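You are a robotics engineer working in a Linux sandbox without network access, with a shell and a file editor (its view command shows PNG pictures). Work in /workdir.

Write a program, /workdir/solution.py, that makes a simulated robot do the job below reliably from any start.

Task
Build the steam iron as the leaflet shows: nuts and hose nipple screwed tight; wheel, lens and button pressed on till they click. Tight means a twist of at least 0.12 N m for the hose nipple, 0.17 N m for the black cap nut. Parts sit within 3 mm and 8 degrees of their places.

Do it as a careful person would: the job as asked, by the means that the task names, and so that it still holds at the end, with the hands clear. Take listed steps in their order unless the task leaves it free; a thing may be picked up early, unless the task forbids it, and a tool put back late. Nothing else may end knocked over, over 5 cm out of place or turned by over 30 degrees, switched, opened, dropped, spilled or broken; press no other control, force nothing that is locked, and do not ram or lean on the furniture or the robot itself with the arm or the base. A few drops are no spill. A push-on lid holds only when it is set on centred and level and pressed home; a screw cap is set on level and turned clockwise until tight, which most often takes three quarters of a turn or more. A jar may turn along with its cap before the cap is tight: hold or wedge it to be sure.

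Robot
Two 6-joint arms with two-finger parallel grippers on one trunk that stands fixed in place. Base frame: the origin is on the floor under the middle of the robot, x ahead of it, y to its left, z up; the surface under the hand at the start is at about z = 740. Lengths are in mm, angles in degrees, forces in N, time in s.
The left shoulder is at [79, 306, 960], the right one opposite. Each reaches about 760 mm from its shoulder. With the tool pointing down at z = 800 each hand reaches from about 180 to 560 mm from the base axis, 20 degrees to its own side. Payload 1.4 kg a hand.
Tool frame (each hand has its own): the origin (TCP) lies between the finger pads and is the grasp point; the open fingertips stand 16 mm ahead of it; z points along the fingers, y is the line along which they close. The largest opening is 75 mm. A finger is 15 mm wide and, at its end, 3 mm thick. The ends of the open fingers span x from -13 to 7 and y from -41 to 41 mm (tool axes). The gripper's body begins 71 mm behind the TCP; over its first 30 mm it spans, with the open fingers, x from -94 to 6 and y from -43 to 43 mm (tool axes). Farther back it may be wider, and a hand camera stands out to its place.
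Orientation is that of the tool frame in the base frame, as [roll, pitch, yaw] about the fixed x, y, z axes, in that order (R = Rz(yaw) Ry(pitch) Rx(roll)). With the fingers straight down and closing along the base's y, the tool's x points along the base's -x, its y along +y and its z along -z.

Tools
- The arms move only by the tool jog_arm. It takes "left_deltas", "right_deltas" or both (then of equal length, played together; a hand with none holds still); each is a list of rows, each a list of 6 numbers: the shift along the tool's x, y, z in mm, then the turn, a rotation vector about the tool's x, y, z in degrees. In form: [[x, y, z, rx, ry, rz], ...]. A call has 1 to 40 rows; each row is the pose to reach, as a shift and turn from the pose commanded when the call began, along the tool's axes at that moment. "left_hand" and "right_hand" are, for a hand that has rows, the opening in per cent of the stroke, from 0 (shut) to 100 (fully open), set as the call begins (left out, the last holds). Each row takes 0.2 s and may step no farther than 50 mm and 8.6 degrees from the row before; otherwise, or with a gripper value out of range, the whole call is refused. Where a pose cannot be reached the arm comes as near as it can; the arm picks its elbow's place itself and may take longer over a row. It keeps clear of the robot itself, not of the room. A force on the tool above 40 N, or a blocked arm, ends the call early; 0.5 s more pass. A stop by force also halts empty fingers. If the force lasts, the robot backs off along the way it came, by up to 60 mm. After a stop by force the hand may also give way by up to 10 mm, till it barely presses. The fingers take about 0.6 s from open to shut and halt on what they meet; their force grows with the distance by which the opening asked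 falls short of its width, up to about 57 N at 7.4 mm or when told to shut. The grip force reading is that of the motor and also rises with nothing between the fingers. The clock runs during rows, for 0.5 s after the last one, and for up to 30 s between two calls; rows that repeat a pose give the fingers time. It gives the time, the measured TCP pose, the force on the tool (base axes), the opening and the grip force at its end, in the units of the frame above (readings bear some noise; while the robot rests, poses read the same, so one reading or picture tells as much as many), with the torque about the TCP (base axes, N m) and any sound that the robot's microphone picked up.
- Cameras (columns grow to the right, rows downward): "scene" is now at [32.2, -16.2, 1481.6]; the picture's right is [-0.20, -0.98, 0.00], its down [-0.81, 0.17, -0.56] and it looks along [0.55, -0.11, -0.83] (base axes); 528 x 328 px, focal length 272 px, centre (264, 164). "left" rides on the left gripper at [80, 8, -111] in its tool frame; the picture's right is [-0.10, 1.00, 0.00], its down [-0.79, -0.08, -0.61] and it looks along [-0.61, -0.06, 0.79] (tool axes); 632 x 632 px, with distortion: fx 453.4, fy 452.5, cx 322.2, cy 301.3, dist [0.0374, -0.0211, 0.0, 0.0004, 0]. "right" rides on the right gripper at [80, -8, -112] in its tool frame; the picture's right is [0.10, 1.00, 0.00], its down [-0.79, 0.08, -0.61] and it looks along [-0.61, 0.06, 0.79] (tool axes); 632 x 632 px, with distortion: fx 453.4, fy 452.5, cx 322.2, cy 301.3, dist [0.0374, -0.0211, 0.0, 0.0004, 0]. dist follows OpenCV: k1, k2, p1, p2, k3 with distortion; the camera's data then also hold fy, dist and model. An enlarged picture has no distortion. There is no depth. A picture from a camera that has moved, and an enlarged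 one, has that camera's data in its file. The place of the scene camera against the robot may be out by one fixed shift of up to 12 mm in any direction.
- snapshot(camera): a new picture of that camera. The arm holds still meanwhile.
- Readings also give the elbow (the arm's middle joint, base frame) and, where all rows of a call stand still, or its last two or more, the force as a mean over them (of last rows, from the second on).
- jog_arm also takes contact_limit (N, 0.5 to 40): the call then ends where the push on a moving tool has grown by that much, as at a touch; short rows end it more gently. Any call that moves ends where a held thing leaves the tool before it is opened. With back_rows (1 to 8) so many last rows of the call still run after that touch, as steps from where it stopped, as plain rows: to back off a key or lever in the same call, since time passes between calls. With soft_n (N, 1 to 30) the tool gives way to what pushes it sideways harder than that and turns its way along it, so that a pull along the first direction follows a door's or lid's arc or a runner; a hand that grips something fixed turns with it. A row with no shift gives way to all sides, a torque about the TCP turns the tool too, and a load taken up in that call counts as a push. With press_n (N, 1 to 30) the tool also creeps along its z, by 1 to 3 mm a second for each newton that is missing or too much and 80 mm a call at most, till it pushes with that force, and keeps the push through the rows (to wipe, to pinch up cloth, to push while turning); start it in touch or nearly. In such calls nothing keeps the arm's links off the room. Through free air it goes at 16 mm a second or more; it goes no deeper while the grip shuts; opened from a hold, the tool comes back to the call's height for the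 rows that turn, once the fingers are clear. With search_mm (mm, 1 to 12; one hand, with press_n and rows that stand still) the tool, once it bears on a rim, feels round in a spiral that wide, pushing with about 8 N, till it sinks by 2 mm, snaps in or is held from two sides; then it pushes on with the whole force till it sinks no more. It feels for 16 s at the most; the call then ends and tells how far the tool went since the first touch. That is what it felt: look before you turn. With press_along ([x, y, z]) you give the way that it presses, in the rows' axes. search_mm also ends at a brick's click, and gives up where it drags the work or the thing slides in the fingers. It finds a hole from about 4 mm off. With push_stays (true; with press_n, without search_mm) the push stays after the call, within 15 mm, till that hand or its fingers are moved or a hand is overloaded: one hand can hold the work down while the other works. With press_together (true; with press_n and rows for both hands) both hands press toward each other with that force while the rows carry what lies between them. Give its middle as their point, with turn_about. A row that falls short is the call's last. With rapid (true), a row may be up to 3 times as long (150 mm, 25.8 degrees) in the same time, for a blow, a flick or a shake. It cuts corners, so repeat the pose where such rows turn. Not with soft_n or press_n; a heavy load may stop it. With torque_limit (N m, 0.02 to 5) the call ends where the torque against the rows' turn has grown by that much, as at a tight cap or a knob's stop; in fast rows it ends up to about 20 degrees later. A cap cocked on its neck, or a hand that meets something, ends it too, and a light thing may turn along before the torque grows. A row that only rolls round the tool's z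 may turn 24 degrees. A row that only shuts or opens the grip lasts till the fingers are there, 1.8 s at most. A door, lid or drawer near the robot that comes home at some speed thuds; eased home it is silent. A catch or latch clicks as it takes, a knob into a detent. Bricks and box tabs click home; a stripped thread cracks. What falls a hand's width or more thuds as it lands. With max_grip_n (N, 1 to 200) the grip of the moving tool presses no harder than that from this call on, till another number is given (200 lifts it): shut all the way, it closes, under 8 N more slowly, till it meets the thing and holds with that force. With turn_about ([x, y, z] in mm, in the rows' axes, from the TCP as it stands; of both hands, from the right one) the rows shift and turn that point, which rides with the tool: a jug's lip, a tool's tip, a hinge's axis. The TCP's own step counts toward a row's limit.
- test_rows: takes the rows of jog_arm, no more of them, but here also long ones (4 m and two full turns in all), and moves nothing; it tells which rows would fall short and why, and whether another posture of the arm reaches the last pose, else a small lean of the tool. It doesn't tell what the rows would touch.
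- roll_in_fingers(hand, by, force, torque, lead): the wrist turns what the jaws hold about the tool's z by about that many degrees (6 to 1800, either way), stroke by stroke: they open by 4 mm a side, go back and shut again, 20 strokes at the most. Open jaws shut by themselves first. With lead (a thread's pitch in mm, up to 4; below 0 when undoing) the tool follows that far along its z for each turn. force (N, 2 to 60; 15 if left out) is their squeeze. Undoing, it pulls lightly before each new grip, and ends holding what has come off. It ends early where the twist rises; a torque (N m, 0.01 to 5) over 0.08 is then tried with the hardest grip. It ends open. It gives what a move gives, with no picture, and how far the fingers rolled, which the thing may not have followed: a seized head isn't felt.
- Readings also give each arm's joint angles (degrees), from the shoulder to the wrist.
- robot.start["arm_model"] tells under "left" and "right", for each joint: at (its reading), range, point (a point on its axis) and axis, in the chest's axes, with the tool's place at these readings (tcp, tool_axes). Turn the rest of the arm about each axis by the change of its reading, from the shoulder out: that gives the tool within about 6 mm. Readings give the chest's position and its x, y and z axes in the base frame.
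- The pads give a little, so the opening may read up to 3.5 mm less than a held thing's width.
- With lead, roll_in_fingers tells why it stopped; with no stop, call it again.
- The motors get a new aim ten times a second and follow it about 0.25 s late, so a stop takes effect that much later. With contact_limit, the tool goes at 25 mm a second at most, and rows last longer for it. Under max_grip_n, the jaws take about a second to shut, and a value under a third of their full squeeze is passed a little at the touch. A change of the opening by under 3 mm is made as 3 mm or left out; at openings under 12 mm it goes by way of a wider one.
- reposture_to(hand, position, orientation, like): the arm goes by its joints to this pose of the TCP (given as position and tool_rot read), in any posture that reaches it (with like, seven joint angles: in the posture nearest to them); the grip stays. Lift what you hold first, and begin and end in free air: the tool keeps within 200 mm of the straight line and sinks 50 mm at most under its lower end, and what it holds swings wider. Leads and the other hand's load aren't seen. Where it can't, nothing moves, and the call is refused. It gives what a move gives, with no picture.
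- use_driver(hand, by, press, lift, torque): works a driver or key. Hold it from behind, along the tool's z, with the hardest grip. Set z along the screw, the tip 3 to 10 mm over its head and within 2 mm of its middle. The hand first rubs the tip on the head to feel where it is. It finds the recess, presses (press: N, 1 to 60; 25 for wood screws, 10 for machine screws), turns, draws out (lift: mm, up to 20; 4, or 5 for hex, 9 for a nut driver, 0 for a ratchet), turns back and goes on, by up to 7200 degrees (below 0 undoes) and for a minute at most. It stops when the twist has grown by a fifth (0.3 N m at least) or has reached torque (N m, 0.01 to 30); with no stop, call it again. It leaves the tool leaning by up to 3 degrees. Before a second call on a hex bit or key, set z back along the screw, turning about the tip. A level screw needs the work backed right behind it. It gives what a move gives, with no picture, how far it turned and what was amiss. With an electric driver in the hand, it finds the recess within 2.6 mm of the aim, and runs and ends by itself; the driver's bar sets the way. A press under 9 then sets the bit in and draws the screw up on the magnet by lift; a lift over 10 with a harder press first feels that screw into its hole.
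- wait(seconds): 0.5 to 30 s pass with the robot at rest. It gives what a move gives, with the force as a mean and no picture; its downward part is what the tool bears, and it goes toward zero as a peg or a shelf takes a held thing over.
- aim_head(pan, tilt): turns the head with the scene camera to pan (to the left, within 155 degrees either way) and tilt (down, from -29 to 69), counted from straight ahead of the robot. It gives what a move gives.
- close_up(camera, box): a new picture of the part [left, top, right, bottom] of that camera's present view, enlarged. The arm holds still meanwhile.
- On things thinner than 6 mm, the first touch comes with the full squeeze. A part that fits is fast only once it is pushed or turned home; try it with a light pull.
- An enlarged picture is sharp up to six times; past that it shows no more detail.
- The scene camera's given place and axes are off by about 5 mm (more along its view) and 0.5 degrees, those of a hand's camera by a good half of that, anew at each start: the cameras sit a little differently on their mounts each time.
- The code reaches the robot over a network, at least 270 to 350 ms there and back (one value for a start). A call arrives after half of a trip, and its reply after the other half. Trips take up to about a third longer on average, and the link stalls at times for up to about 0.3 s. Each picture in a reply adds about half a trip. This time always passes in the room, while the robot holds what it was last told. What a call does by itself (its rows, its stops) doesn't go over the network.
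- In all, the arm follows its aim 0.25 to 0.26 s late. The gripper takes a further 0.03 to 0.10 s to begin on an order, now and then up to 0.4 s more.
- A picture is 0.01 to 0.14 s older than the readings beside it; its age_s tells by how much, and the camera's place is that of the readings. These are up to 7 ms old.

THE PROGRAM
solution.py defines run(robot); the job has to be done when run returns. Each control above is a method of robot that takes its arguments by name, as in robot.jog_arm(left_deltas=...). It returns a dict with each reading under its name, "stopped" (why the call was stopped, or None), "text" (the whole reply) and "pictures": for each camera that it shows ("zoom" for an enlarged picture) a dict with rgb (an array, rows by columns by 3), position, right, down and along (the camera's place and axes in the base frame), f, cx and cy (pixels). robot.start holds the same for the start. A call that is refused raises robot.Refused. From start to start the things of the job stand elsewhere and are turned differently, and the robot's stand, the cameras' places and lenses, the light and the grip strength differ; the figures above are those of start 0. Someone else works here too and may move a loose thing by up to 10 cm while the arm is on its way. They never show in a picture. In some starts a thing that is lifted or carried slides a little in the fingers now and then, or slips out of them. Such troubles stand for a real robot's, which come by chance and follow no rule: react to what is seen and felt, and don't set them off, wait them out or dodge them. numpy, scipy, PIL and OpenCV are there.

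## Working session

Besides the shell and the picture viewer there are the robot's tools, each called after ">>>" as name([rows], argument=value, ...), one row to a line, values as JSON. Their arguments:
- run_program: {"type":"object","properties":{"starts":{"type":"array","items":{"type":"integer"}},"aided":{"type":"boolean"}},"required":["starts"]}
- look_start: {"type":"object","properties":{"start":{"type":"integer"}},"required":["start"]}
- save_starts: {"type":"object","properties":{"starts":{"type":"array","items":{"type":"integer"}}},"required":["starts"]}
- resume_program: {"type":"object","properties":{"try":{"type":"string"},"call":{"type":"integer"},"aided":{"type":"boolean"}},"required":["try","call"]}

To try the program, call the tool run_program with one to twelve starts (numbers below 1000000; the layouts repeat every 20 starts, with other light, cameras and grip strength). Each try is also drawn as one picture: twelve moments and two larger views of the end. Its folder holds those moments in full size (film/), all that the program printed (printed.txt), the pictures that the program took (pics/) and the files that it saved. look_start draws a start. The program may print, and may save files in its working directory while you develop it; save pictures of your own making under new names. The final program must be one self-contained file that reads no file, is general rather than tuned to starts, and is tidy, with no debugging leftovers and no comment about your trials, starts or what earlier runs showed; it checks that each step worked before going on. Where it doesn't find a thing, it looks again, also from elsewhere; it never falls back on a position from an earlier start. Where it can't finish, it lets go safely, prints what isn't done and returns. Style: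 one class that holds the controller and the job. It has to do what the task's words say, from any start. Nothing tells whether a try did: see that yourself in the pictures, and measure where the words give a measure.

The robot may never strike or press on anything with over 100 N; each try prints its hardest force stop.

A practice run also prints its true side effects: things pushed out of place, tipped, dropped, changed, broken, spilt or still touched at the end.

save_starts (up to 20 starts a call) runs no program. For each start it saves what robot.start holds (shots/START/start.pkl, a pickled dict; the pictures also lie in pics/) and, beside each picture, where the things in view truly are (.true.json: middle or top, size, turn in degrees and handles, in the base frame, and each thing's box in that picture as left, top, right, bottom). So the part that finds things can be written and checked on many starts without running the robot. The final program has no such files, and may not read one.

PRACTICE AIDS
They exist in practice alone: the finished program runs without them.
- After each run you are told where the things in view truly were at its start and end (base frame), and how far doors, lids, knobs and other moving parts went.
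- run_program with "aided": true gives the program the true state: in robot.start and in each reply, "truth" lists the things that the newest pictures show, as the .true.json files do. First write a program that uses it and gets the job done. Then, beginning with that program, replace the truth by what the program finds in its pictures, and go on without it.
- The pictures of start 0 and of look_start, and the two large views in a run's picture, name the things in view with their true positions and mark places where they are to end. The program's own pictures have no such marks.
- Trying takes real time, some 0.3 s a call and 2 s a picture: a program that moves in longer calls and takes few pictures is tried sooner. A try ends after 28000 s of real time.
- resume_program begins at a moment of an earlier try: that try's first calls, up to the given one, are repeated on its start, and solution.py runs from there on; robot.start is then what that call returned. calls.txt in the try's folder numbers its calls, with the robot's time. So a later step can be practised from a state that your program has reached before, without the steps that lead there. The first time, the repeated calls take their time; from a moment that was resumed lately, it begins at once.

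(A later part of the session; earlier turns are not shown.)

```bash
cd /workdir; cat src/g_plan.py; cat src/d_gripper.py
```

```text
# ----------------------------------------------------------------------------- the job and the ways to hold its parts

IRON = 'soleplate'

# In the leaflet's order: part, its seat on the soleplate, the height at which its foot meets its guide, how it ends.
STEPS = (
    ('element', (0, 0, SOLE_TOP), PAD_TOP, 'lay'),
    ('plate', (0, 0, PAD_TOP), STUD_TOP, 'slide'),
    ('fuse', (FUSE_X, 0, PAD_TOP), PLATE_TOP, 'push'),
    ('thermostat', (0, 0, PAD_TOP), PLATE_TOP, 'lay'),
    ('spacer', (-STUD_X, 0, PLATE_TOP), STUD_TOP, 'slide'),
    ('spacer', (STUD_X, 0, PLATE_TOP), STUD_TOP, 'slide'),
    ('cover', (0, 0, STRIP_TOP - 45.3), STUD_TOP - 33, 'slide'),
    ('wheel', (0, 0, STRIP_TOP + 1), PAD_TOP + 45, 'snap'),
    ('lens', (LENS_X, 0, STRIP_TOP), STRIP_TOP + 6, 'snap'),
    ('nipple', (*STUB, STRIP_TOP), STRIP_TOP + 9.2, 'screw'),
    ('post', (-STUD_X, 0, STRIP_TOP), STUD_TOP, 'slide'),
    ('post', (STUD_X, 0, STRIP_TOP), STUD_TOP, 'slide'),
    ('handle', (0, 0, POST_TOP), STUD_TOP, 'slide'),
    ('washer', (-STUD_X, 0, HANDLE_TOP), STUD_TOP, 'slide'),
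    ('washer', (STUD_X, 0, HANDLE_TOP), STUD_TOP, 'slide'),
    ('nut', (-STUD_X, 0, HANDLE_TOP + 2.8), STUD_TOP, 'screw'),
    ('nut', (STUD_X, 0, HANDLE_TOP + 2.8), STUD_TOP, 'screw'),
    ('button', (BUTTON_X, 0, HANDLE_TOP), HANDLE_TOP + 6, 'snap'),
)
KINDS = [step[0] for step in STEPS]
TIGHT = {'nipple': 0.12, 'nut': 0.17}

# The parts whose seat moves with another part than the soleplate.
GUIDES = {'fuse': 'plate', 'thermostat': 'plate', 'wheel': 'thermostat', 'lens': 'cover', 'nipple': 'cover', 'button': 'handle'}

# Where a part is gripped: x, y and the height of the fingertips; the tool's yaws in the part's frame; the width held.
GRIPS = {
    'soleplate': [((x, 0, z), range(0, 360, 15), 5.8) for x in (-STUD_X, STUD_X) for z in (70, 100, 131)],
    'element': [((68, 21, 11), (90,), 15.8), ((68, -21, 11), (-90,), 15.8), ((68, 0, 5), (0, 180), 66)],
    'plate': [((x, 0, 2), (0, 180), 51.7) for x in (-32, 0, 32)],
    'cover': [((x, 0, 37.5), (0, 180), 37.7) for x in (-25, 0, 25)] + [((*STUB, 46.5), (-78, -64, -50, 102, 116, 130), 7.7),
                                                                     ((LENS_X, 0, 46.3), (-104, -90, -76, 76, 90, 104), 8)],
    'handle': [((x, 0, 6), (0, 180), 27.8) for x in (-25, 0, 25)],
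    'fuse': [((0, 0, 11), (0,), 11.6)],
    'thermostat': [((0, 0, 26), (0,), 9), ((0, 0, 38), (0,), 6)],
    'spacer': [((0, 0, 5), (0,), 16)],
    'wheel': [((0, 0, 4), (0,), 31)],
    'lens': [((0, 0, 3), (0,), 14)],
    'nipple': [((0, 0, 2.5), (0,), 20.2)],
    'post': [((0, 0, 20), (0,), 16.9)],
    'washer': [((0, 0, -3), (0,), 18.6)],
    'nut': [((0, 0, 3), (0,), 22.4)],
    'button': [((0, 0, 3), (0,), 15.4)],
}
TILTS = (0, -13, 13, -24, 24, 35, 44, 50, 55)
PAD = np.array([0.0, 0.0, 9.0])
# The gripper is taken to be larger by this share of the distance from its pads, since its angle is not exact.
FLARE = 0.04
WORKROOM = make_shape(hulls=[cuboid((-120, 100), (-60, 60), (0, 220))])
ROBOT = make_shape(hulls=[cuboid((100, 172), (-450, 450), (TABLE, 925))])


def kind_of(name):
    return name.split()[0]


def names_of(kind):
    return ['%s %d' % (kind, index) for index, other in enumerate(KINDS) if other == kind]


@functools.lru_cache(None)
def holds(kind):
    """The tool poses in a part's frame by which it can be held: with widths, costs and whether they hold it firmly."""
    found = []
    for ((x, y, z), yaws, width), tilt in itertools.product(GRIPS[kind], TILTS):
        for yaw in np.radians(yaws):
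            T = tool_pose((0, 0, 0), yaw, np.radians(tilt)) @ pose(-PAD)
            tip = apply(T, fingertips(0))[:, 2].min()
            cost, firm = (tilt / 20) ** 2 + (width < 8) + 5 * (width > 60), kind != 'cover' or width > 10
            if kind == IRON:
                cost, firm = cost + 8 * np.cos(yaw) ** 2 + z / 60, abs(np.cos(yaw)) < 0.4 and z < 120
            elif not firm:
                cost += 12 * abs(np.cos(yaw - np.arctan2(y, x))) + 4 * (x < 0)
            elif kind != 'element':
                cost += abs(x) / 50
            found.append((pose((x, y, z - tip)) @ T, width, cost + 4 * (not firm), firm))
    return [np.array(column) for column in zip(*found)]


# The hold by which the element's loop points straight ahead, and where a part lies when the loop draws it.
RAKE = np.abs(holds('element')[0][:, 0, 2] + np.sin(np.radians(44))).argmin()
LOOP_X, LOOP_SLACK = -40.5, 11.3


def spins(kind):
    """The turns about its axis that leave a part the same."""
    return np.array([level((0, 0, 0), yaw) for yaw in np.radians([0] if kind in LONG else range(0, 360, 15))])


def solid_world(bodies):
    """Joins (shape, pose) pairs to one shape in their common frame."""
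    solids = [(normals @ T[:3, :3].T, offsets - normals @ T[:3, :3].T @ T[:3, 3], apply(T, centre), radius)
              for shape, T in bodies for normals, offsets, centre, radius in shape['solids']]
    return {'skin': np.vstack([apply(T, shape['skin']) for shape, T in bodies]), 'solids': solids}


def distance(solids, points, limit):
    """How far points stay outside of convex solids, up to limit; negative within them."""
    if len(points):
        centres, radii = (np.array([solid[k] for solid in solids]) for k in (2, 3))
        near = cdist(centres, points) < radii[:, None] + limit
        for k in np.flatnonzero(near.any(1)):
            limit = min(limit, (points[near[k]] @ solids[k][0].T + solids[k][1]).max(1).min())
    return limit


def clearance(shape, T, world, limit):
    points, skin = apply(T, shape['skin']), world['skin']
    skin = skin[((skin > points.min(0) - limit) & (skin < points.max(0) + limit)).all(1)]
    return distance(world['solids'], points, distance(shape['solids'], apply(inverse(T), skin), limit))


def crowding(T, width, world, floor):
    """What it costs to have the gripper this near to other things and its body this near to the floor."""
    for flare, cost in ((FLARE, 0), (0, 4)):
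        shape = gripper_shape(round(width), flare)
        if apply(T, shape['skin'][shape['skin'][:, 2] < -30])[:, 2].min() > floor + 10 - 100 * flare:
            room = clearance(shape, T, world, 6.0)
            if room > 0.8:
                return cost + 3 * (1 - room / 6) ** 2
    return np.inf


def opening_for(width, room):
    return min(width + 2 * room, 75.0)


@functools.lru_cache(None)
def built_before(index):
    return solid_world([(SHAPES[IRON], np.eye(4))] + [(SHAPES[step[0]], pose(step[1])) for step in STEPS[:index]])


def seating(index, T, width):
    """What it costs in a step to have the tool at T on the soleplate, and how far above T it lets go."""
    _, seat, entry, ending = STEPS[index]
    best = (np.inf, 0)
    for drop in (0, 5, 10, 20, 30, 42) if ending == 'slide' else (0,):
        if drop / 12 < best[0] and drop <= max(entry - seat[2] - 7, 0):
            best = min(best, (drop / 12 + crowding(lifted(T, drop), opening_for(width, 3), built_before(index), 0), drop))
    return best


@functools.lru_cache(None)
def seatings(index):
    """For a step, by hold and spin: the tool's pose on the soleplate and its cost."""
    kind, seat = STEPS[index][:2]
    grips, widths, _, firm = holds(kind)
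    tools = pose(seat) @ spins(kind) @ grips[:, None]
    costs = [[seating(index, T, width)[0] if able else np.inf for T in row] for row, width, able in zip(tools, widths, firm)]
    return tools, np.array(costs)


def carried_doubt(grip, doubt):
    """A covariance about the pads, in the tool's axes, as one of the part that is held by this grip."""
    R, p = grip[:3, :3], apply(grip, PAD)
    move = np.block([[R, np.cross(p, R.T).T], [np.zeros((3, 3)), R]])
    return move @ doubt @ move.T


def longest_run(flags):
    """The slice of the longest stretch of true flags."""
    edges = np.flatnonzero(np.diff(np.r_[0, flags, 0])).reshape(-1, 2)
    return slice(*max(edges, key=np.ptp, default=(0, 0)))


# ----------------------------------------------------------------------------- the gripper (tool frame)

def finger_outline(width):
    """The contours of both fingers as their own camera sees them."""
    fingers = []
    for s in (1, -1):
        outer = [(6.5, s * (width / 2 + y), z) for y, z in ((22.2, -48), (14.7, -30), (7.2, -12), (5.1, 0), (2.5, 14.5))]
        inner = [(x, s * width / 2, z) for x, z in ((6.5, 14.5), (-4.5, 15.5), (-14, 6), (-22, -5), (-30, -18), (-39, -32))]
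        fingers.append(wire(outer + inner))
    return join(*fingers)


def cuboid(xs, ys, zs):
    return np.array([(x, y, z) for x in xs for y in ys for z in zs], float)


@functools.lru_cache(None)
def gripper_shape(width, flare=0.0):
    """The solids of fingers, carriage, body, wrist and camera, grown by flare times their distance from the pads."""
    sections = ((15.5, -5, 2.5), (0, -18, 5.2), (-12, -26, 7.3), (-50, -56, 23), (-66, -94, 23))
    hulls = [np.vstack([cuboid((x, 6.5), (s * width / 2, s * (width / 2 + y)), (z,)) for z, x, y in pair])
             for s in (1, -1) for pair in zip(sections, sections[1:])]
    hulls += [cuboid((-94, 6.5), (-width / 2 - 10, width / 2 + 10), (-63, -75)), cuboid((-94, 6.5), (-44, 44), (-71, -101)),
              np.vstack([circle(35, z, 10, -HAND[0]) for z in (-101, -270)]),
              cuboid((-15, 85), (-15, 15), (-114, -140)), cuboid((67, 108), (-23, 23), (-100, -142))]
    hulls = [corners + np.sign(corners - corners.mean(0)) * flare * np.clip(-corners[:, 2:], 0, 110) for corners in hulls]
    return dict(make_shape(hulls=hulls), skin=np.vstack(hulls), margin=1.0)


def fingertips(width):
    return np.vstack(gripper_shape(round(width))['hulls'][0:8:4])
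```

```bash
cd /workdir; cat src/a_geom.py src/b_shapes.py src/c_vision.py
```

```text
"""Builds the steam iron with two soft arms, guided by shape models that are fitted to camera pictures."""
import contextlib
import functools
import itertools
import re

import cv2
import numpy as np
from scipy.linalg import block_diag
from scipy.spatial import ConvexHull
from scipy.spatial.distance import cdist
from scipy.spatial.transform import Rotation

# ----------------------------------------------------------------------------- poses and arms (mm, radians)

SIDE = {'left': 1.0, 'right': -1.0}
UPPER_ARM, FOREARM, FOREARM_BEND, WRIST = 264.0, 252.24, np.radians(13.76), 74.0
HAND = np.array([43.7, 0.0, 166.2])
JOINT_LOW = np.radians([-135, -45, 28, -84, -78, -114])
JOINT_HIGH = np.radians([135, 112, 165, 84, 78, 114])
UP = np.array([0.0, 0.0, 1.0])


def turn(axis, angle):
    """Rotation matrix about the x, y or z axis (0, 1, 2)."""
    i, j = (axis + 1) % 3, (axis + 2) % 3
    R = np.eye(3)
    R[i, i] = R[j, j] = np.cos(angle)
    R[j, i] = np.sin(angle)
    R[i, j] = -R[j, i]
    return R


def pose(p=(0, 0, 0), R=None):
    T = np.eye(4)
    T[:3, 3] = p
    if R is not None:
        T[:3, :3] = R
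    return T


def level(p, yaw):
    return pose(p, turn(2, yaw))


def inverse(T):
    return pose(-T[:3, :3].T @ T[:3, 3], T[:3, :3].T)


def apply(T, points):
    return np.asarray(points, float) @ T[:3, :3].T + T[:3, 3]


def twist_pose(twist):
    return pose(twist[:3], Rotation.from_rotvec(twist[3:]).as_matrix())


def pose_twist(T):
    return np.r_[T[:3, 3], Rotation.from_matrix(T[:3, :3]).as_rotvec()]


def yaw_of(T):
    return np.arctan2(T[1, 0], T[0, 0])


def lean_of(T):
    return np.arccos(np.clip(T[2, 2], -1, 1))


def wrap(angle):
    return (angle + np.pi) % (2 * np.pi) - np.pi


def unit(v):
    return v / np.maximum(np.linalg.norm(v, axis=-1, keepdims=True), 1e-12)


def tool_pose(p, yaw, tilt=0.0):
    """Fingers down with the camera looking along yaw; tilt swings the fingertips that way."""
    return pose(p, turn(2, yaw) @ turn(1, np.pi - tilt))


def arm_base(hand):
    return np.array([60.0, 300.0 * SIDE[hand], 960.1])


def bearing(hand, p):
    d = np.asarray(p)[:2] - arm_base(hand)[:2]
    return np.arctan2(d[1], d[0])


def forward(hand, q):
    links = np.array([UPPER_ARM, FOREARM, WRIST])
    pitch = np.array([q[1], q[1] + q[2] - FOREARM_BEND, q[1] + q[2] + q[3]])
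    swing = turn(2, q[0])
    R = swing @ turn(1, pitch[2]) @ turn(0, q[4]) @ turn(2, q[5])
    return pose(arm_base(hand) + swing @ [20 + links @ np.sin(pitch), 0, links @ np.cos(pitch)] + R @ HAND, R)


def joints(hand, T):
    """Joint angles for tool poses; the arm is taken as stretched where a pose lies too far."""
    R = T[..., :3, :3]
    x, y, z = np.moveaxis(T[..., :3, 3] - R @ HAND - arm_base(hand), -1, 0)
    swing = np.arctan2(y, x)
    c, s = np.cos(swing)[..., None], np.sin(swing)[..., None]
    ahead, aside = c * R[..., 0, :] + s * R[..., 1, :], c * R[..., 1, :] - s * R[..., 0, :]
    pitch = np.arctan2(ahead[..., 2], R[..., 2, 2]) % (2 * np.pi)
    r, z = np.hypot(x, y) - 20 - WRIST * np.sin(pitch), z - WRIST * np.cos(pitch)
    bend = np.arccos(np.clip((r * r + z * z - UPPER_ARM ** 2 - FOREARM ** 2) / (2 * UPPER_ARM * FOREARM), -1, 1))
    shoulder = np.arctan2(r, z) - np.arctan2(FOREARM * np.sin(bend), UPPER_ARM + FOREARM * np.cos(bend))
    elbow = bend + FOREARM_BEND
    return np.stack([swing, shoulder, elbow, pitch - shoulder - elbow,
                     -np.arcsin(np.clip(aside[..., 2], -1, 1)), np.arctan2(aside[..., 0], aside[..., 1])], -1)


def strain(q):
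    """Grows from 0 as joints come near their limits, and is infinite beyond them."""
    room = np.minimum(q - JOINT_LOW, JOINT_HIGH - q) / np.radians([10, 10, 22, 10, 10, 14])
    return np.where(room < 0, np.inf, 3 * np.clip(1 - room, 0, 1) ** 2).sum(-1)


def lifted(T, height):
    return pose((0, 0, height)) @ T


def swung(hand, T, height):
    """T raised by the shoulder joint alone."""
    shoulder = level(arm_base(hand), joints(hand, T)[0]) @ pose((20, 0, 0))
    local = inverse(shoulder) @ T
    return shoulder @ pose(R=turn(1, -height / local[0, 3])) @ local


def gap(A, B):
    """The shift and the turn from pose A to pose B, along the base's axes."""
    return np.r_[B[:3, 3] - A[:3, 3], Rotation.from_matrix(B[:3, :3] @ A[:3, :3].T).as_rotvec()]


def nudged(T, change):
    return pose(T[:3, 3] + change[:3], Rotation.from_rotvec(change[3:]).as_matrix() @ T[:3, :3])


def span(change):
    """The length of a shift or, if that takes longer, of a turn."""
    return max(np.linalg.norm(change[:3]), 330 * np.linalg.norm(change[3:]))


def line(A, B):
    change = gap(A, B)
    return [nudged(A, share * change) for share in np.linspace(0, 1, int(span(change) / 8) + 2)]


def slopes(function, x):
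    """How the pose that function gives shifts and turns with each of its arguments."""
    T = function(x)
    return np.array([gap(T, function(x + step)) for step in 1e-4 * np.eye(len(x))]).T / 1e-4


def paced(hand, path, speed, last):
    """Picks a joint goal for each row from a dense path: speed mm apart at most, slowing to last at the end."""
    tools = [forward(hand, q) for q in path]
    lengths = np.cumsum([0] + [span(gap(A, B)) + 1e-6 for A, B in zip(tools, tools[1:])])
    marks, step = [lengths[-1]], last
    while marks[-1] > 1.2 * step:
        marks.append(marks[-1] - step)
        step = min(1.7 * step, speed, 6 + 0.45 * marks[-1])
    return list(np.array([np.interp(marks[::-1], lengths, angles) for angles in np.transpose(path)]).T)


# ----------------------------------------------------------------------------- shapes

def line_samples(a, b):
    count = max(int(np.linalg.norm(b - a) / 0.7 + 0.37), 1)
    return a + np.outer((np.arange(count) + 0.5) / count, b - a), np.tile(unit(b - a), (count, 1))


def make_shape(points=(), directions=(), cones=(), hulls=()):
    """Edge samples, cone pieces (for contours), convex solids (for hiding and clearance) and points on their edges."""
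    solids, skin = [], [np.zeros((0, 3))]
    for corners in hulls:
        hull = ConvexHull(corners)
        planes = np.unique(hull.equations.round(5), axis=0)
        centre = (np.min(corners, 0) + np.max(corners, 0)) / 2
        solids.append((planes[:, :3], planes[:, 3], centre, np.linalg.norm(corners - centre, axis=1).max()))
        for face, others, plane in zip(hull.simplices, hull.neighbors, hull.equations):
            for k in np.flatnonzero(hull.equations[others, :3] @ plane[:3] < 0.999):
                a, b = corners[np.delete(face, k)]
                skin.append(np.linspace(a, b, int(np.linalg.norm(b - a) / 4) + 2))
    skin = np.vstack(skin)
    return {'points': np.reshape(points, (-1, 3)), 'directions': np.reshape(directions, (-1, 3)), 'cones': list(cones),
            'solids': solids, 'hulls': list(hulls), 'skin': skin[np.unique(np.round(skin / 3), axis=0, return_index=True)[1]], 'margin': 0.6}


def join(*shapes, margin=0.6):
    joined = {key: np.vstack([s[key] for s in shapes]) for key in ('points', 'directions', 'skin')}
    return dict(joined, margin=margin, **{key: [x for s in shapes for x in s[key]] for key in ('cones', 'solids', 'hulls')})


def wire(corners, closed=False):
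    corners = np.asarray(corners, float)
    ends = np.roll(corners, -1, 0) if closed else corners[1:]
    lines = [line_samples(a, b) for a, b in zip(corners, ends)]
    return make_shape(*(np.vstack([line[k] for line in lines]) for k in (0, 1)))


def circle(r, z, count, x=0.0, y=0.0):
    angle = np.arange(count) * 2 * np.pi / count
    return np.c_[x + r * np.cos(angle), y + r * np.sin(angle), np.full(count, z)]


def ring(r, z, x=0.0, y=0.0):
    count = 24 + 12 * int(r / 1.9 + 0.37)
    return make_shape(circle(r, z, count, x, y), np.cross(UP, circle(1, 0, count)))


def lathe(profile, x=0.0, y=0.0, creases=None):
    """A turned piece from its (radius, height) profile; creases picks the corners that show as rings."""
    rings = [ring(*profile[k], x, y) for k in (range(len(profile)) if creases is None else creases)]
    walls = [(a, b) for a, b in zip(profile, profile[1:]) if b[1] - a[1] > 0.3]
    return join(*rings, make_shape(cones=[(pose((x, y, 0)), a, b) for a, b in walls],
                                   hulls=[np.vstack([circle(*a, 20, x, y), circle(*b, 20, x, y)]) for a, b in walls]))


def rod(a, b, r):
    a, b = np.asarray(a, float), np.asarray(b, float)
    axis, length = unit(b - a), np.linalg.norm(b - a)
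    T = pose(a, np.c_[UP, np.cross(axis, UP), axis])
    return make_shape(cones=[(T, (r, 0), (r, length))],
                      hulls=[apply(T, np.vstack([circle(r, 0, 12), circle(r, length, 12)]))])


def raised(outline, z):
    return np.c_[outline, np.full(len(outline), z)]


def mirrored(half):
    """A closed outline from its half with y >= 0."""
    return np.array(list(half) + [(x, -y) for x, y in half[::-1] if y > 0], float)


def slab(outline, z0, z1, foot=True, uprights=()):
    top, bottom = raised(outline, z1), raised(outline, z0)
    return join(wire(top, True), *([wire(bottom, True)] if foot else []),
                *(wire([bottom[k], top[k]]) for k in uprights), make_shape(hulls=[np.vstack([top, bottom])]))


def block(x0, x1, half, z0, z1, foot=True):
    return slab(mirrored([(x0, half), (x1, half)]), z0, z1, foot, range(4))


def bar(x0, x1, half, height, radius):
    """A box with rounded edges, of which only the contours show."""
    low, high = np.array([x0, -half, 0]) + radius, np.array([x1, half, height]) - radius
    corners = np.array([(x, y, z) for z in (low[2], high[2])
                        for x, y in ((low[0], low[1]), (high[0], low[1]), (high[0], high[1]), (low[0], high[1]))])
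    rods = [rod(corners[k], corners[k // 4 * 4 + (k + 1) % 4], radius) for k in range(8)]
    uprights = [lathe([(radius, low[2]), (radius, high[2])], x, y, ()) for x, y, _ in corners[:4]]
    ball = radius * unit(np.array([(x, y, z) for x in (-1, 0, 1) for y in (-1, 0, 1) for z in (-1, 0, 1)], float))
    return make_shape(cones=join(*rods, *uprights)['cones'], hulls=[(corners[:, None] + ball).reshape(-1, 3)])


# ----------------------------------------------------------------------------- fitting shapes to pictures

def world_pose(frames, name):
    """frames maps a name to (parent, pose in the parent); the base frame is None."""
    if name is None:
        return np.eye(4)
    parent, T = frames[name]
    return world_pose(frames, parent) @ T


def lineage(frames, name):
    return [] if name is None else [name] + lineage(frames, frames[name][0])


def make_view(picture, frame):
    """An undistorted picture with its colour gradients; frame names its camera."""
    f, centre = np.array([picture['f'], picture.get('fy', picture['f'])]), np.array([picture['cx'], picture['cy']]) - 0.5
    image = np.asarray(picture['rgb'], np.float32)
    if 'dist' in picture:
        lens = np.array([[f[0], 0, centre[0]], [0, f[1], centre[1]], [0, 0, 1]])
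        maps = cv2.initUndistortRectifyMap(lens, np.asarray(picture['dist'], float), None, lens, image.shape[1::-1], cv2.CV_32FC2)
        image = sample(image, maps[0])
    image = cv2.GaussianBlur(image, (0, 0), 1.0)
    gx, gy = (cv2.Sobel(image, cv2.CV_32F, dx, 1 - dx, scale=1 / 8) for dx in (1, 0))
    noise = float(np.median(np.sqrt((gx * gx).sum(2))))
    return {'frame': frame, 'image': image, 'gx': gx, 'gy': gy, 'floor': max(3.0 * noise, 0.8), 'f': f, 'centre': centre,
            'size': np.array(image.shape[1::-1])}


def project(view, camera, points):
    local = (np.asarray(points, float) - camera[:3, 3]) @ camera[:3, :3]
    return view['centre'] + view['f'] * local[..., :2] / np.maximum(local[..., 2:], 1e-3), local


def sample(image, uv):
    return cv2.remap(image, uv[..., 0].astype(np.float32), uv[..., 1].astype(np.float32), cv2.INTER_LINEAR,
                     borderMode=cv2.BORDER_REPLICATE)


def outline_of(shape, eye):
    """Points and directions of a shape's creases and of its contours as seen from eye."""
    points, directions = [shape['points']], [shape['directions']]
    for T, (r0, z0), (r1, z1) in shape['cones']:
        e = (eye - T[:3, 3]) @ T[:3, :3]
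        cosine = (r0 + (r1 - r0) / (z1 - z0) * (e[2] - z0)) / max(np.hypot(e[0], e[1]), 1e-6)
        if abs(cosine) < 1:
            for angle in np.arctan2(e[1], e[0]) + np.array([-1, 1]) * np.arccos(cosine):
                c, s = np.cos(angle), np.sin(angle)
                p, d = line_samples(*apply(T, [(r0 * c, r0 * s, z0), (r1 * c, r1 * s, z1)]))
                points.append(p)
                directions.append(d)
    return np.vstack(points), np.vstack(directions)


def blocked(shape, eye, points, margin):
    """Which points lie behind one of the shape's convex solids, these grown by margin."""
    hidden = np.zeros(len(points), bool)
    rays = points - eye
    for normals, offsets, centre, radius in shape['solids']:
        along = np.clip(rays @ (centre - eye) / (rays * rays).sum(1), 0, 1)
        near = np.flatnonzero(~hidden & (np.linalg.norm(eye + along[:, None] * rays - centre, axis=1) < radius + margin))
        if len(near) and (normals @ eye + offsets).max() > margin:
            slope = rays[near] @ normals.T
            t = (margin - offsets - normals @ eye) / np.where(np.abs(slope) < 1e-9, 1e-9, slope)
            hidden[near] = np.where(slope < 0, t, 0).max(1).clip(0) < np.where(slope >= 0, t, 1).min(1).clip(None, 1)
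    return hidden


def hidden_points(frames, shapes, eye, points, own=None):
    """Which world points the bodies hide from eye; what may shift against own hides a little more."""
    hidden = np.zeros(len(points), bool)
    for name, shape in shapes.items():
        back = inverse(world_pose(frames, name))
        together = own is not None and lineage(frames, name)[-1] == lineage(frames, own)[-1]
        margin = -0.15 if together else shape['margin']
        hidden[~hidden] = blocked(shape, apply(back, eye), apply(back, points[~hidden]), margin)
    return hidden


def model_edges(frames, shapes, view, name, spacing=5.0):
    """The visible edge samples of a body, thinned out: their points and directions in its own frame."""
    camera, T = world_pose(frames, view['frame']), world_pose(frames, name)
    points, directions = outline_of(shapes[name], apply(inverse(T), camera[:3, 3]))
    uv, local = project(view, camera, apply(T, points))
    keep = np.flatnonzero((local[:, 2] > 20) & (uv > 4).all(1) & (uv < view['size'] - 5).all(1))
    keep = keep[~hidden_points(frames, shapes, camera[:3, 3], apply(T, points[keep]), name)]
    step = project(view, camera, apply(T, points[keep] + 0.1 * directions[keep]))[0] - uv[keep]
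    travelled = np.cumsum(np.minimum(np.linalg.norm(np.diff(uv[keep], axis=0, prepend=0), axis=1), spacing))
    first = np.diff(travelled // spacing, prepend=-1) > 0
    keep = keep[first & (np.linalg.norm(step, axis=1) * local[keep, 2] > 0.03 * view['f'][0])]
    return points[keep], directions[keep]


def edge_geometry(frames, view, name, points, directions):
    """Pixels, pixel normals, world points and the pixel shift along the normal for each mm that a point moves."""
    camera, T = world_pose(frames, view['frame']), world_pose(frames, name)
    world = apply(T, points)
    uv, local = project(view, camera, world)
    tangent = unit(project(view, camera, apply(T, points + 0.1 * directions))[0] - uv)
    normal = np.c_[-tangent[:, 1], tangent[:, 0]]
    scaled = normal * view['f'] / local[:, 2:]
    lever = np.c_[scaled, -(scaled * local[:, :2]).sum(1) / local[:, 2]] @ camera[:3, :3].T
    return uv, normal, world, lever


def edge_candidates(view, uv, normal, reach):
    """Offsets along each normal at which the picture has an edge of that direction, and how clear it is (0 to 1)."""
    steps = np.arange(-reach - 1.0, reach + 2.0)
    tangent = np.c_[normal[:, 1], -normal[:, 0]]
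    line = uv[:, None] + steps[None, :, None] * normal[:, None]
    gx, gy = (sum(sample(view[g], line + k * tangent[:, None]) for k in (-1.5, 0, 1.5)) / 3 for g in ('gx', 'gy'))
    across, along = (np.linalg.norm(gx * v[:, None, None, 0] + gy * v[:, None, None, 1], axis=2)
                     for v in (normal, tangent))
    before, here, after = across[:, :-2], across[:, 1:-1], across[:, 2:]
    peak = (here > before) & (here >= after) & (here > view['floor']) & (along[:, 1:-1] < 0.5 * here)
    offsets = steps[1:-1] + np.where(peak, 0.5 * (before - after) / np.minimum(before - 2 * here + after, -1e-6), 0)
    return offsets, peak * (here - view['floor']) / (here + 2.0 * view['floor'])


def edge_maps(view):
    """Half-size maps of how clear an edge is, for eight directions of its normal."""
    if 'maps' not in view:
        gx, gy = (cv2.resize(view[g], None, fx=0.5, fy=0.5, interpolation=cv2.INTER_AREA) for g in ('gx', 'gy'))
        xx, xy, yy = (gx * gx).sum(2), (gx * gy).sum(2), (gy * gy).sum(2)
        strength = np.sqrt(xx + yy)
        clear = np.clip(strength - 0.7 * view['floor'], 0, None) / (strength + 2.0 * view['floor'])
        direction = np.arctan2(2 * xy, xx - yy)
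        maps = [clear * np.clip(np.cos(direction - k * np.pi / 4), 0, 1) ** 4 for k in range(8)]
        view['maps'] = [cv2.GaussianBlur(m, (0, 0), 0.8) - 0.7 * cv2.GaussianBlur(m, (0, 0), 4.0) for m in maps]
    return view['maps']


def best_shift(view, uv, normal, reach, spins, growths):
    """Shifts, spins and scales the samples till they lie best on edges; gives the score and the pixels moved so."""
    r = int(reach / 2) + 1
    pad = 2 * r + 90
    maps = [np.pad(m, pad) for m in edge_maps(view)]
    stride = len(uv) // 400 + 1
    middle, best = uv.mean(0), (-np.inf, uv)
    distance = np.hypot(*np.mgrid[-r:r + 1, -r:r + 1]) / r
    for spin, growth in itertools.product(spins, growths):
        moved = middle + (1 + growth) * (uv - middle) @ turn(2, spin)[:2, :2].T
        bins = np.round((np.arctan2(normal[:, 1], normal[:, 0]) + spin) * 8 / np.pi).astype(int) % 8
        score = np.zeros((2 * r + 1, 2 * r + 1), np.float32)
        for k, (u, v) in zip(bins[::stride], np.round((moved[::stride] - 0.5) / 2).astype(int) + pad):
            score += maps[k][v - r:v + r + 1, u - r:u + r + 1]
        score *= (1 - 0.2 * distance ** 2) / len(bins[::stride])
        v, u = np.unravel_index(score.argmax(), score.shape)
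        if score[v, u] > best[0]:
            best = (score[v, u], moved + 2.0 * np.array([u - r, v - r]))
    return best


def edge_jacobian(frames, free, view, name, world, lever):
    """How the samples move along their normals with the twists of the free frames."""
    J = np.zeros((len(world), 6 * len(free)))
    for k, frame in enumerate(free):
        sign = (frame in lineage(frames, name)) - (frame in lineage(frames, view['frame']))
        if sign:
            T = world_pose(frames, frame)
            J[:, 6 * k:6 * k + 6] = sign * np.c_[lever @ T[:3, :3], np.cross(world - T[:3, 3], lever) @ T[:3, :3]]
    return J


def spread(*sizes):
    """A covariance from three spreads in mm and three in degrees."""
    return np.diag(np.r_[sizes[:3], np.radians(sizes[3:])] ** 2 + 1e-10)


# The widths within which an edge counts, in pixels and in mm, narrowing from round to round.
ROUNDS = ((6.0, 0.8), (3.5, 0.5), (2.0, 0.2), (1.2, 0.08))


def fit(frames, shapes, sights, free, searches=()):
    """Moves the free frames so that the bodies' edges lie on those of the pictures.

    sights lists (view, body); free maps a frame to the covariance of its present pose, in its own axes;
    searches lists (view, bodies) that are first matched as a whole, one after the other, as far as they are unsure.
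    Gives the new frames, the share and number of samples on an edge for each sight, and the new covariances.
    """
    start, frames = frames, dict(frames)
    prior = block_diag(*(np.linalg.inv(doubt) for doubt in free.values()))
    state, doubt = np.zeros(len(prior)), np.linalg.inv(prior)

    def solve(rows):
        H, g = prior, -prior @ state
        for J, target, weight in rows:
            H = H + J.T @ (J * weight[:, None])
            g = g + J.T @ (target * weight)
        return np.linalg.solve(H, g), np.linalg.inv(H)

    def advance(step):
        state[:] += step
        for k, frame in enumerate(free):
            frames[frame] = (start[frame][0], start[frame][1] @ twist_pose(state[6 * k:6 * k + 6]))

    def linearise(view, name, edges):
        uv, normal, world, lever = edge_geometry(frames, view, name, *edges)
        return uv, normal, edge_jacobian(frames, free, view, name, world, lever), np.linalg.norm(lever, axis=1)

    goals = {}
    for view, names in searches:
        seen = [(name, model_edges(frames, shapes, view, name)) for name in names]
        if sum(len(edges[0]) for _, edges in seen) <= 12:
            continue
        uv, normal, J, _ = map(np.concatenate, zip(*(linearise(view, name, edges) for name, edges in seen)))
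        arm = uv - uv.mean(0)
        plane = np.c_[normal, arm[:, 0] * normal[:, 1] - arm[:, 1] * normal[:, 0], (arm * normal).sum(1)]
        moves = np.linalg.solve(plane.T @ plane + np.diag([1, 1, 1e4, 1e4]), plane.T @ J)
        unsure = 3 * np.sqrt(np.diag(moves @ doubt @ moves.T))
        steps = np.arange(-6, 7) / np.linalg.norm(arm, axis=1).max() * 4
        score, moved = best_shift(view, uv, normal, np.clip(unsure[:2].max(), 8, 130),
                                  steps[np.abs(steps) <= unsure[2]], steps[np.abs(steps) <= min(0.8 * unsure[3], 0.15)])
        if score < 0.05:
            continue
        for (name, edges), goal in zip(seen, np.split(moved, np.cumsum([len(edges[0]) for _, edges in seen]))):
            goals[id(view), name] = (view, name, edges, goal, min(20 / len(uv), 0.5) / (1 if len(names) == 1 else 10))
        for _ in range(2):
            rows = []
            for seen_in, name, edges, goal, weight in goals.values():
                uv, normal, J, scale = linearise(seen_in, name, edges)
                rows.append((J, ((goal - uv) * normal).sum(1), weight / (9 + scale ** 2)))
            step, doubt = solve(rows)
            advance(step)

    for pixels, mm in ROUNDS:
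        seen = [model_edges(frames, shapes, view, name) for view, name in sights]
        for _ in range(4):
            found = []
            for (view, name), edges in zip(sights, seen):
                uv, normal, J, scale = linearise(view, name, edges)
                width = np.hypot(pixels, mm * scale)
                candidates = edge_candidates(view, uv, normal, int(2.5 * width.max()) + 2) if len(uv) else (J, J)
                found.append((J, *candidates, width, scale))
            step = np.zeros(len(state))
            for _ in range(3):
                rows, support = [], []
                for J, offsets, clarity, width, scale in found:
                    match = clarity * np.exp(-0.5 * ((offsets - (J @ step)[:, None]) / width[:, None]) ** 2)
                    total = match.sum(1)
                    share = total / (total + 0.12)
                    target = (match * offsets).sum(1) / np.maximum(total, 1e-9)
                    rows.append((J, target, share / (0.4 * width ** 2 + (0.2 * scale) ** 2)))
                    support.append((float(share.mean()) if len(share) else 0.0, len(share)))
                step, doubt = solve(rows)
            advance(step)
            if all(np.abs(J @ step / width).max(initial=0) < 0.3 for J, _, _, width, _ in found):
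                break
    return frames, support, {frame: doubt[6 * k:6 * k + 6, 6 * k:6 * k + 6] for k, frame in enumerate(free)}


def share_found(frames, sights, support, body, camera=None):
    """How much of the outline of a body, with all that it bears, lies on edges in the (camera's) best picture."""
    totals = {}
    for (view, name), (share, count) in zip(sights, support):
        if body in lineage(frames, name) and camera in (None, view['frame']):
            totals[id(view)] = totals.get(id(view), 0) + np.array([share * count, count])
    return max((found / count for found, count in totals.values() if count > 14), default=0.0)
```

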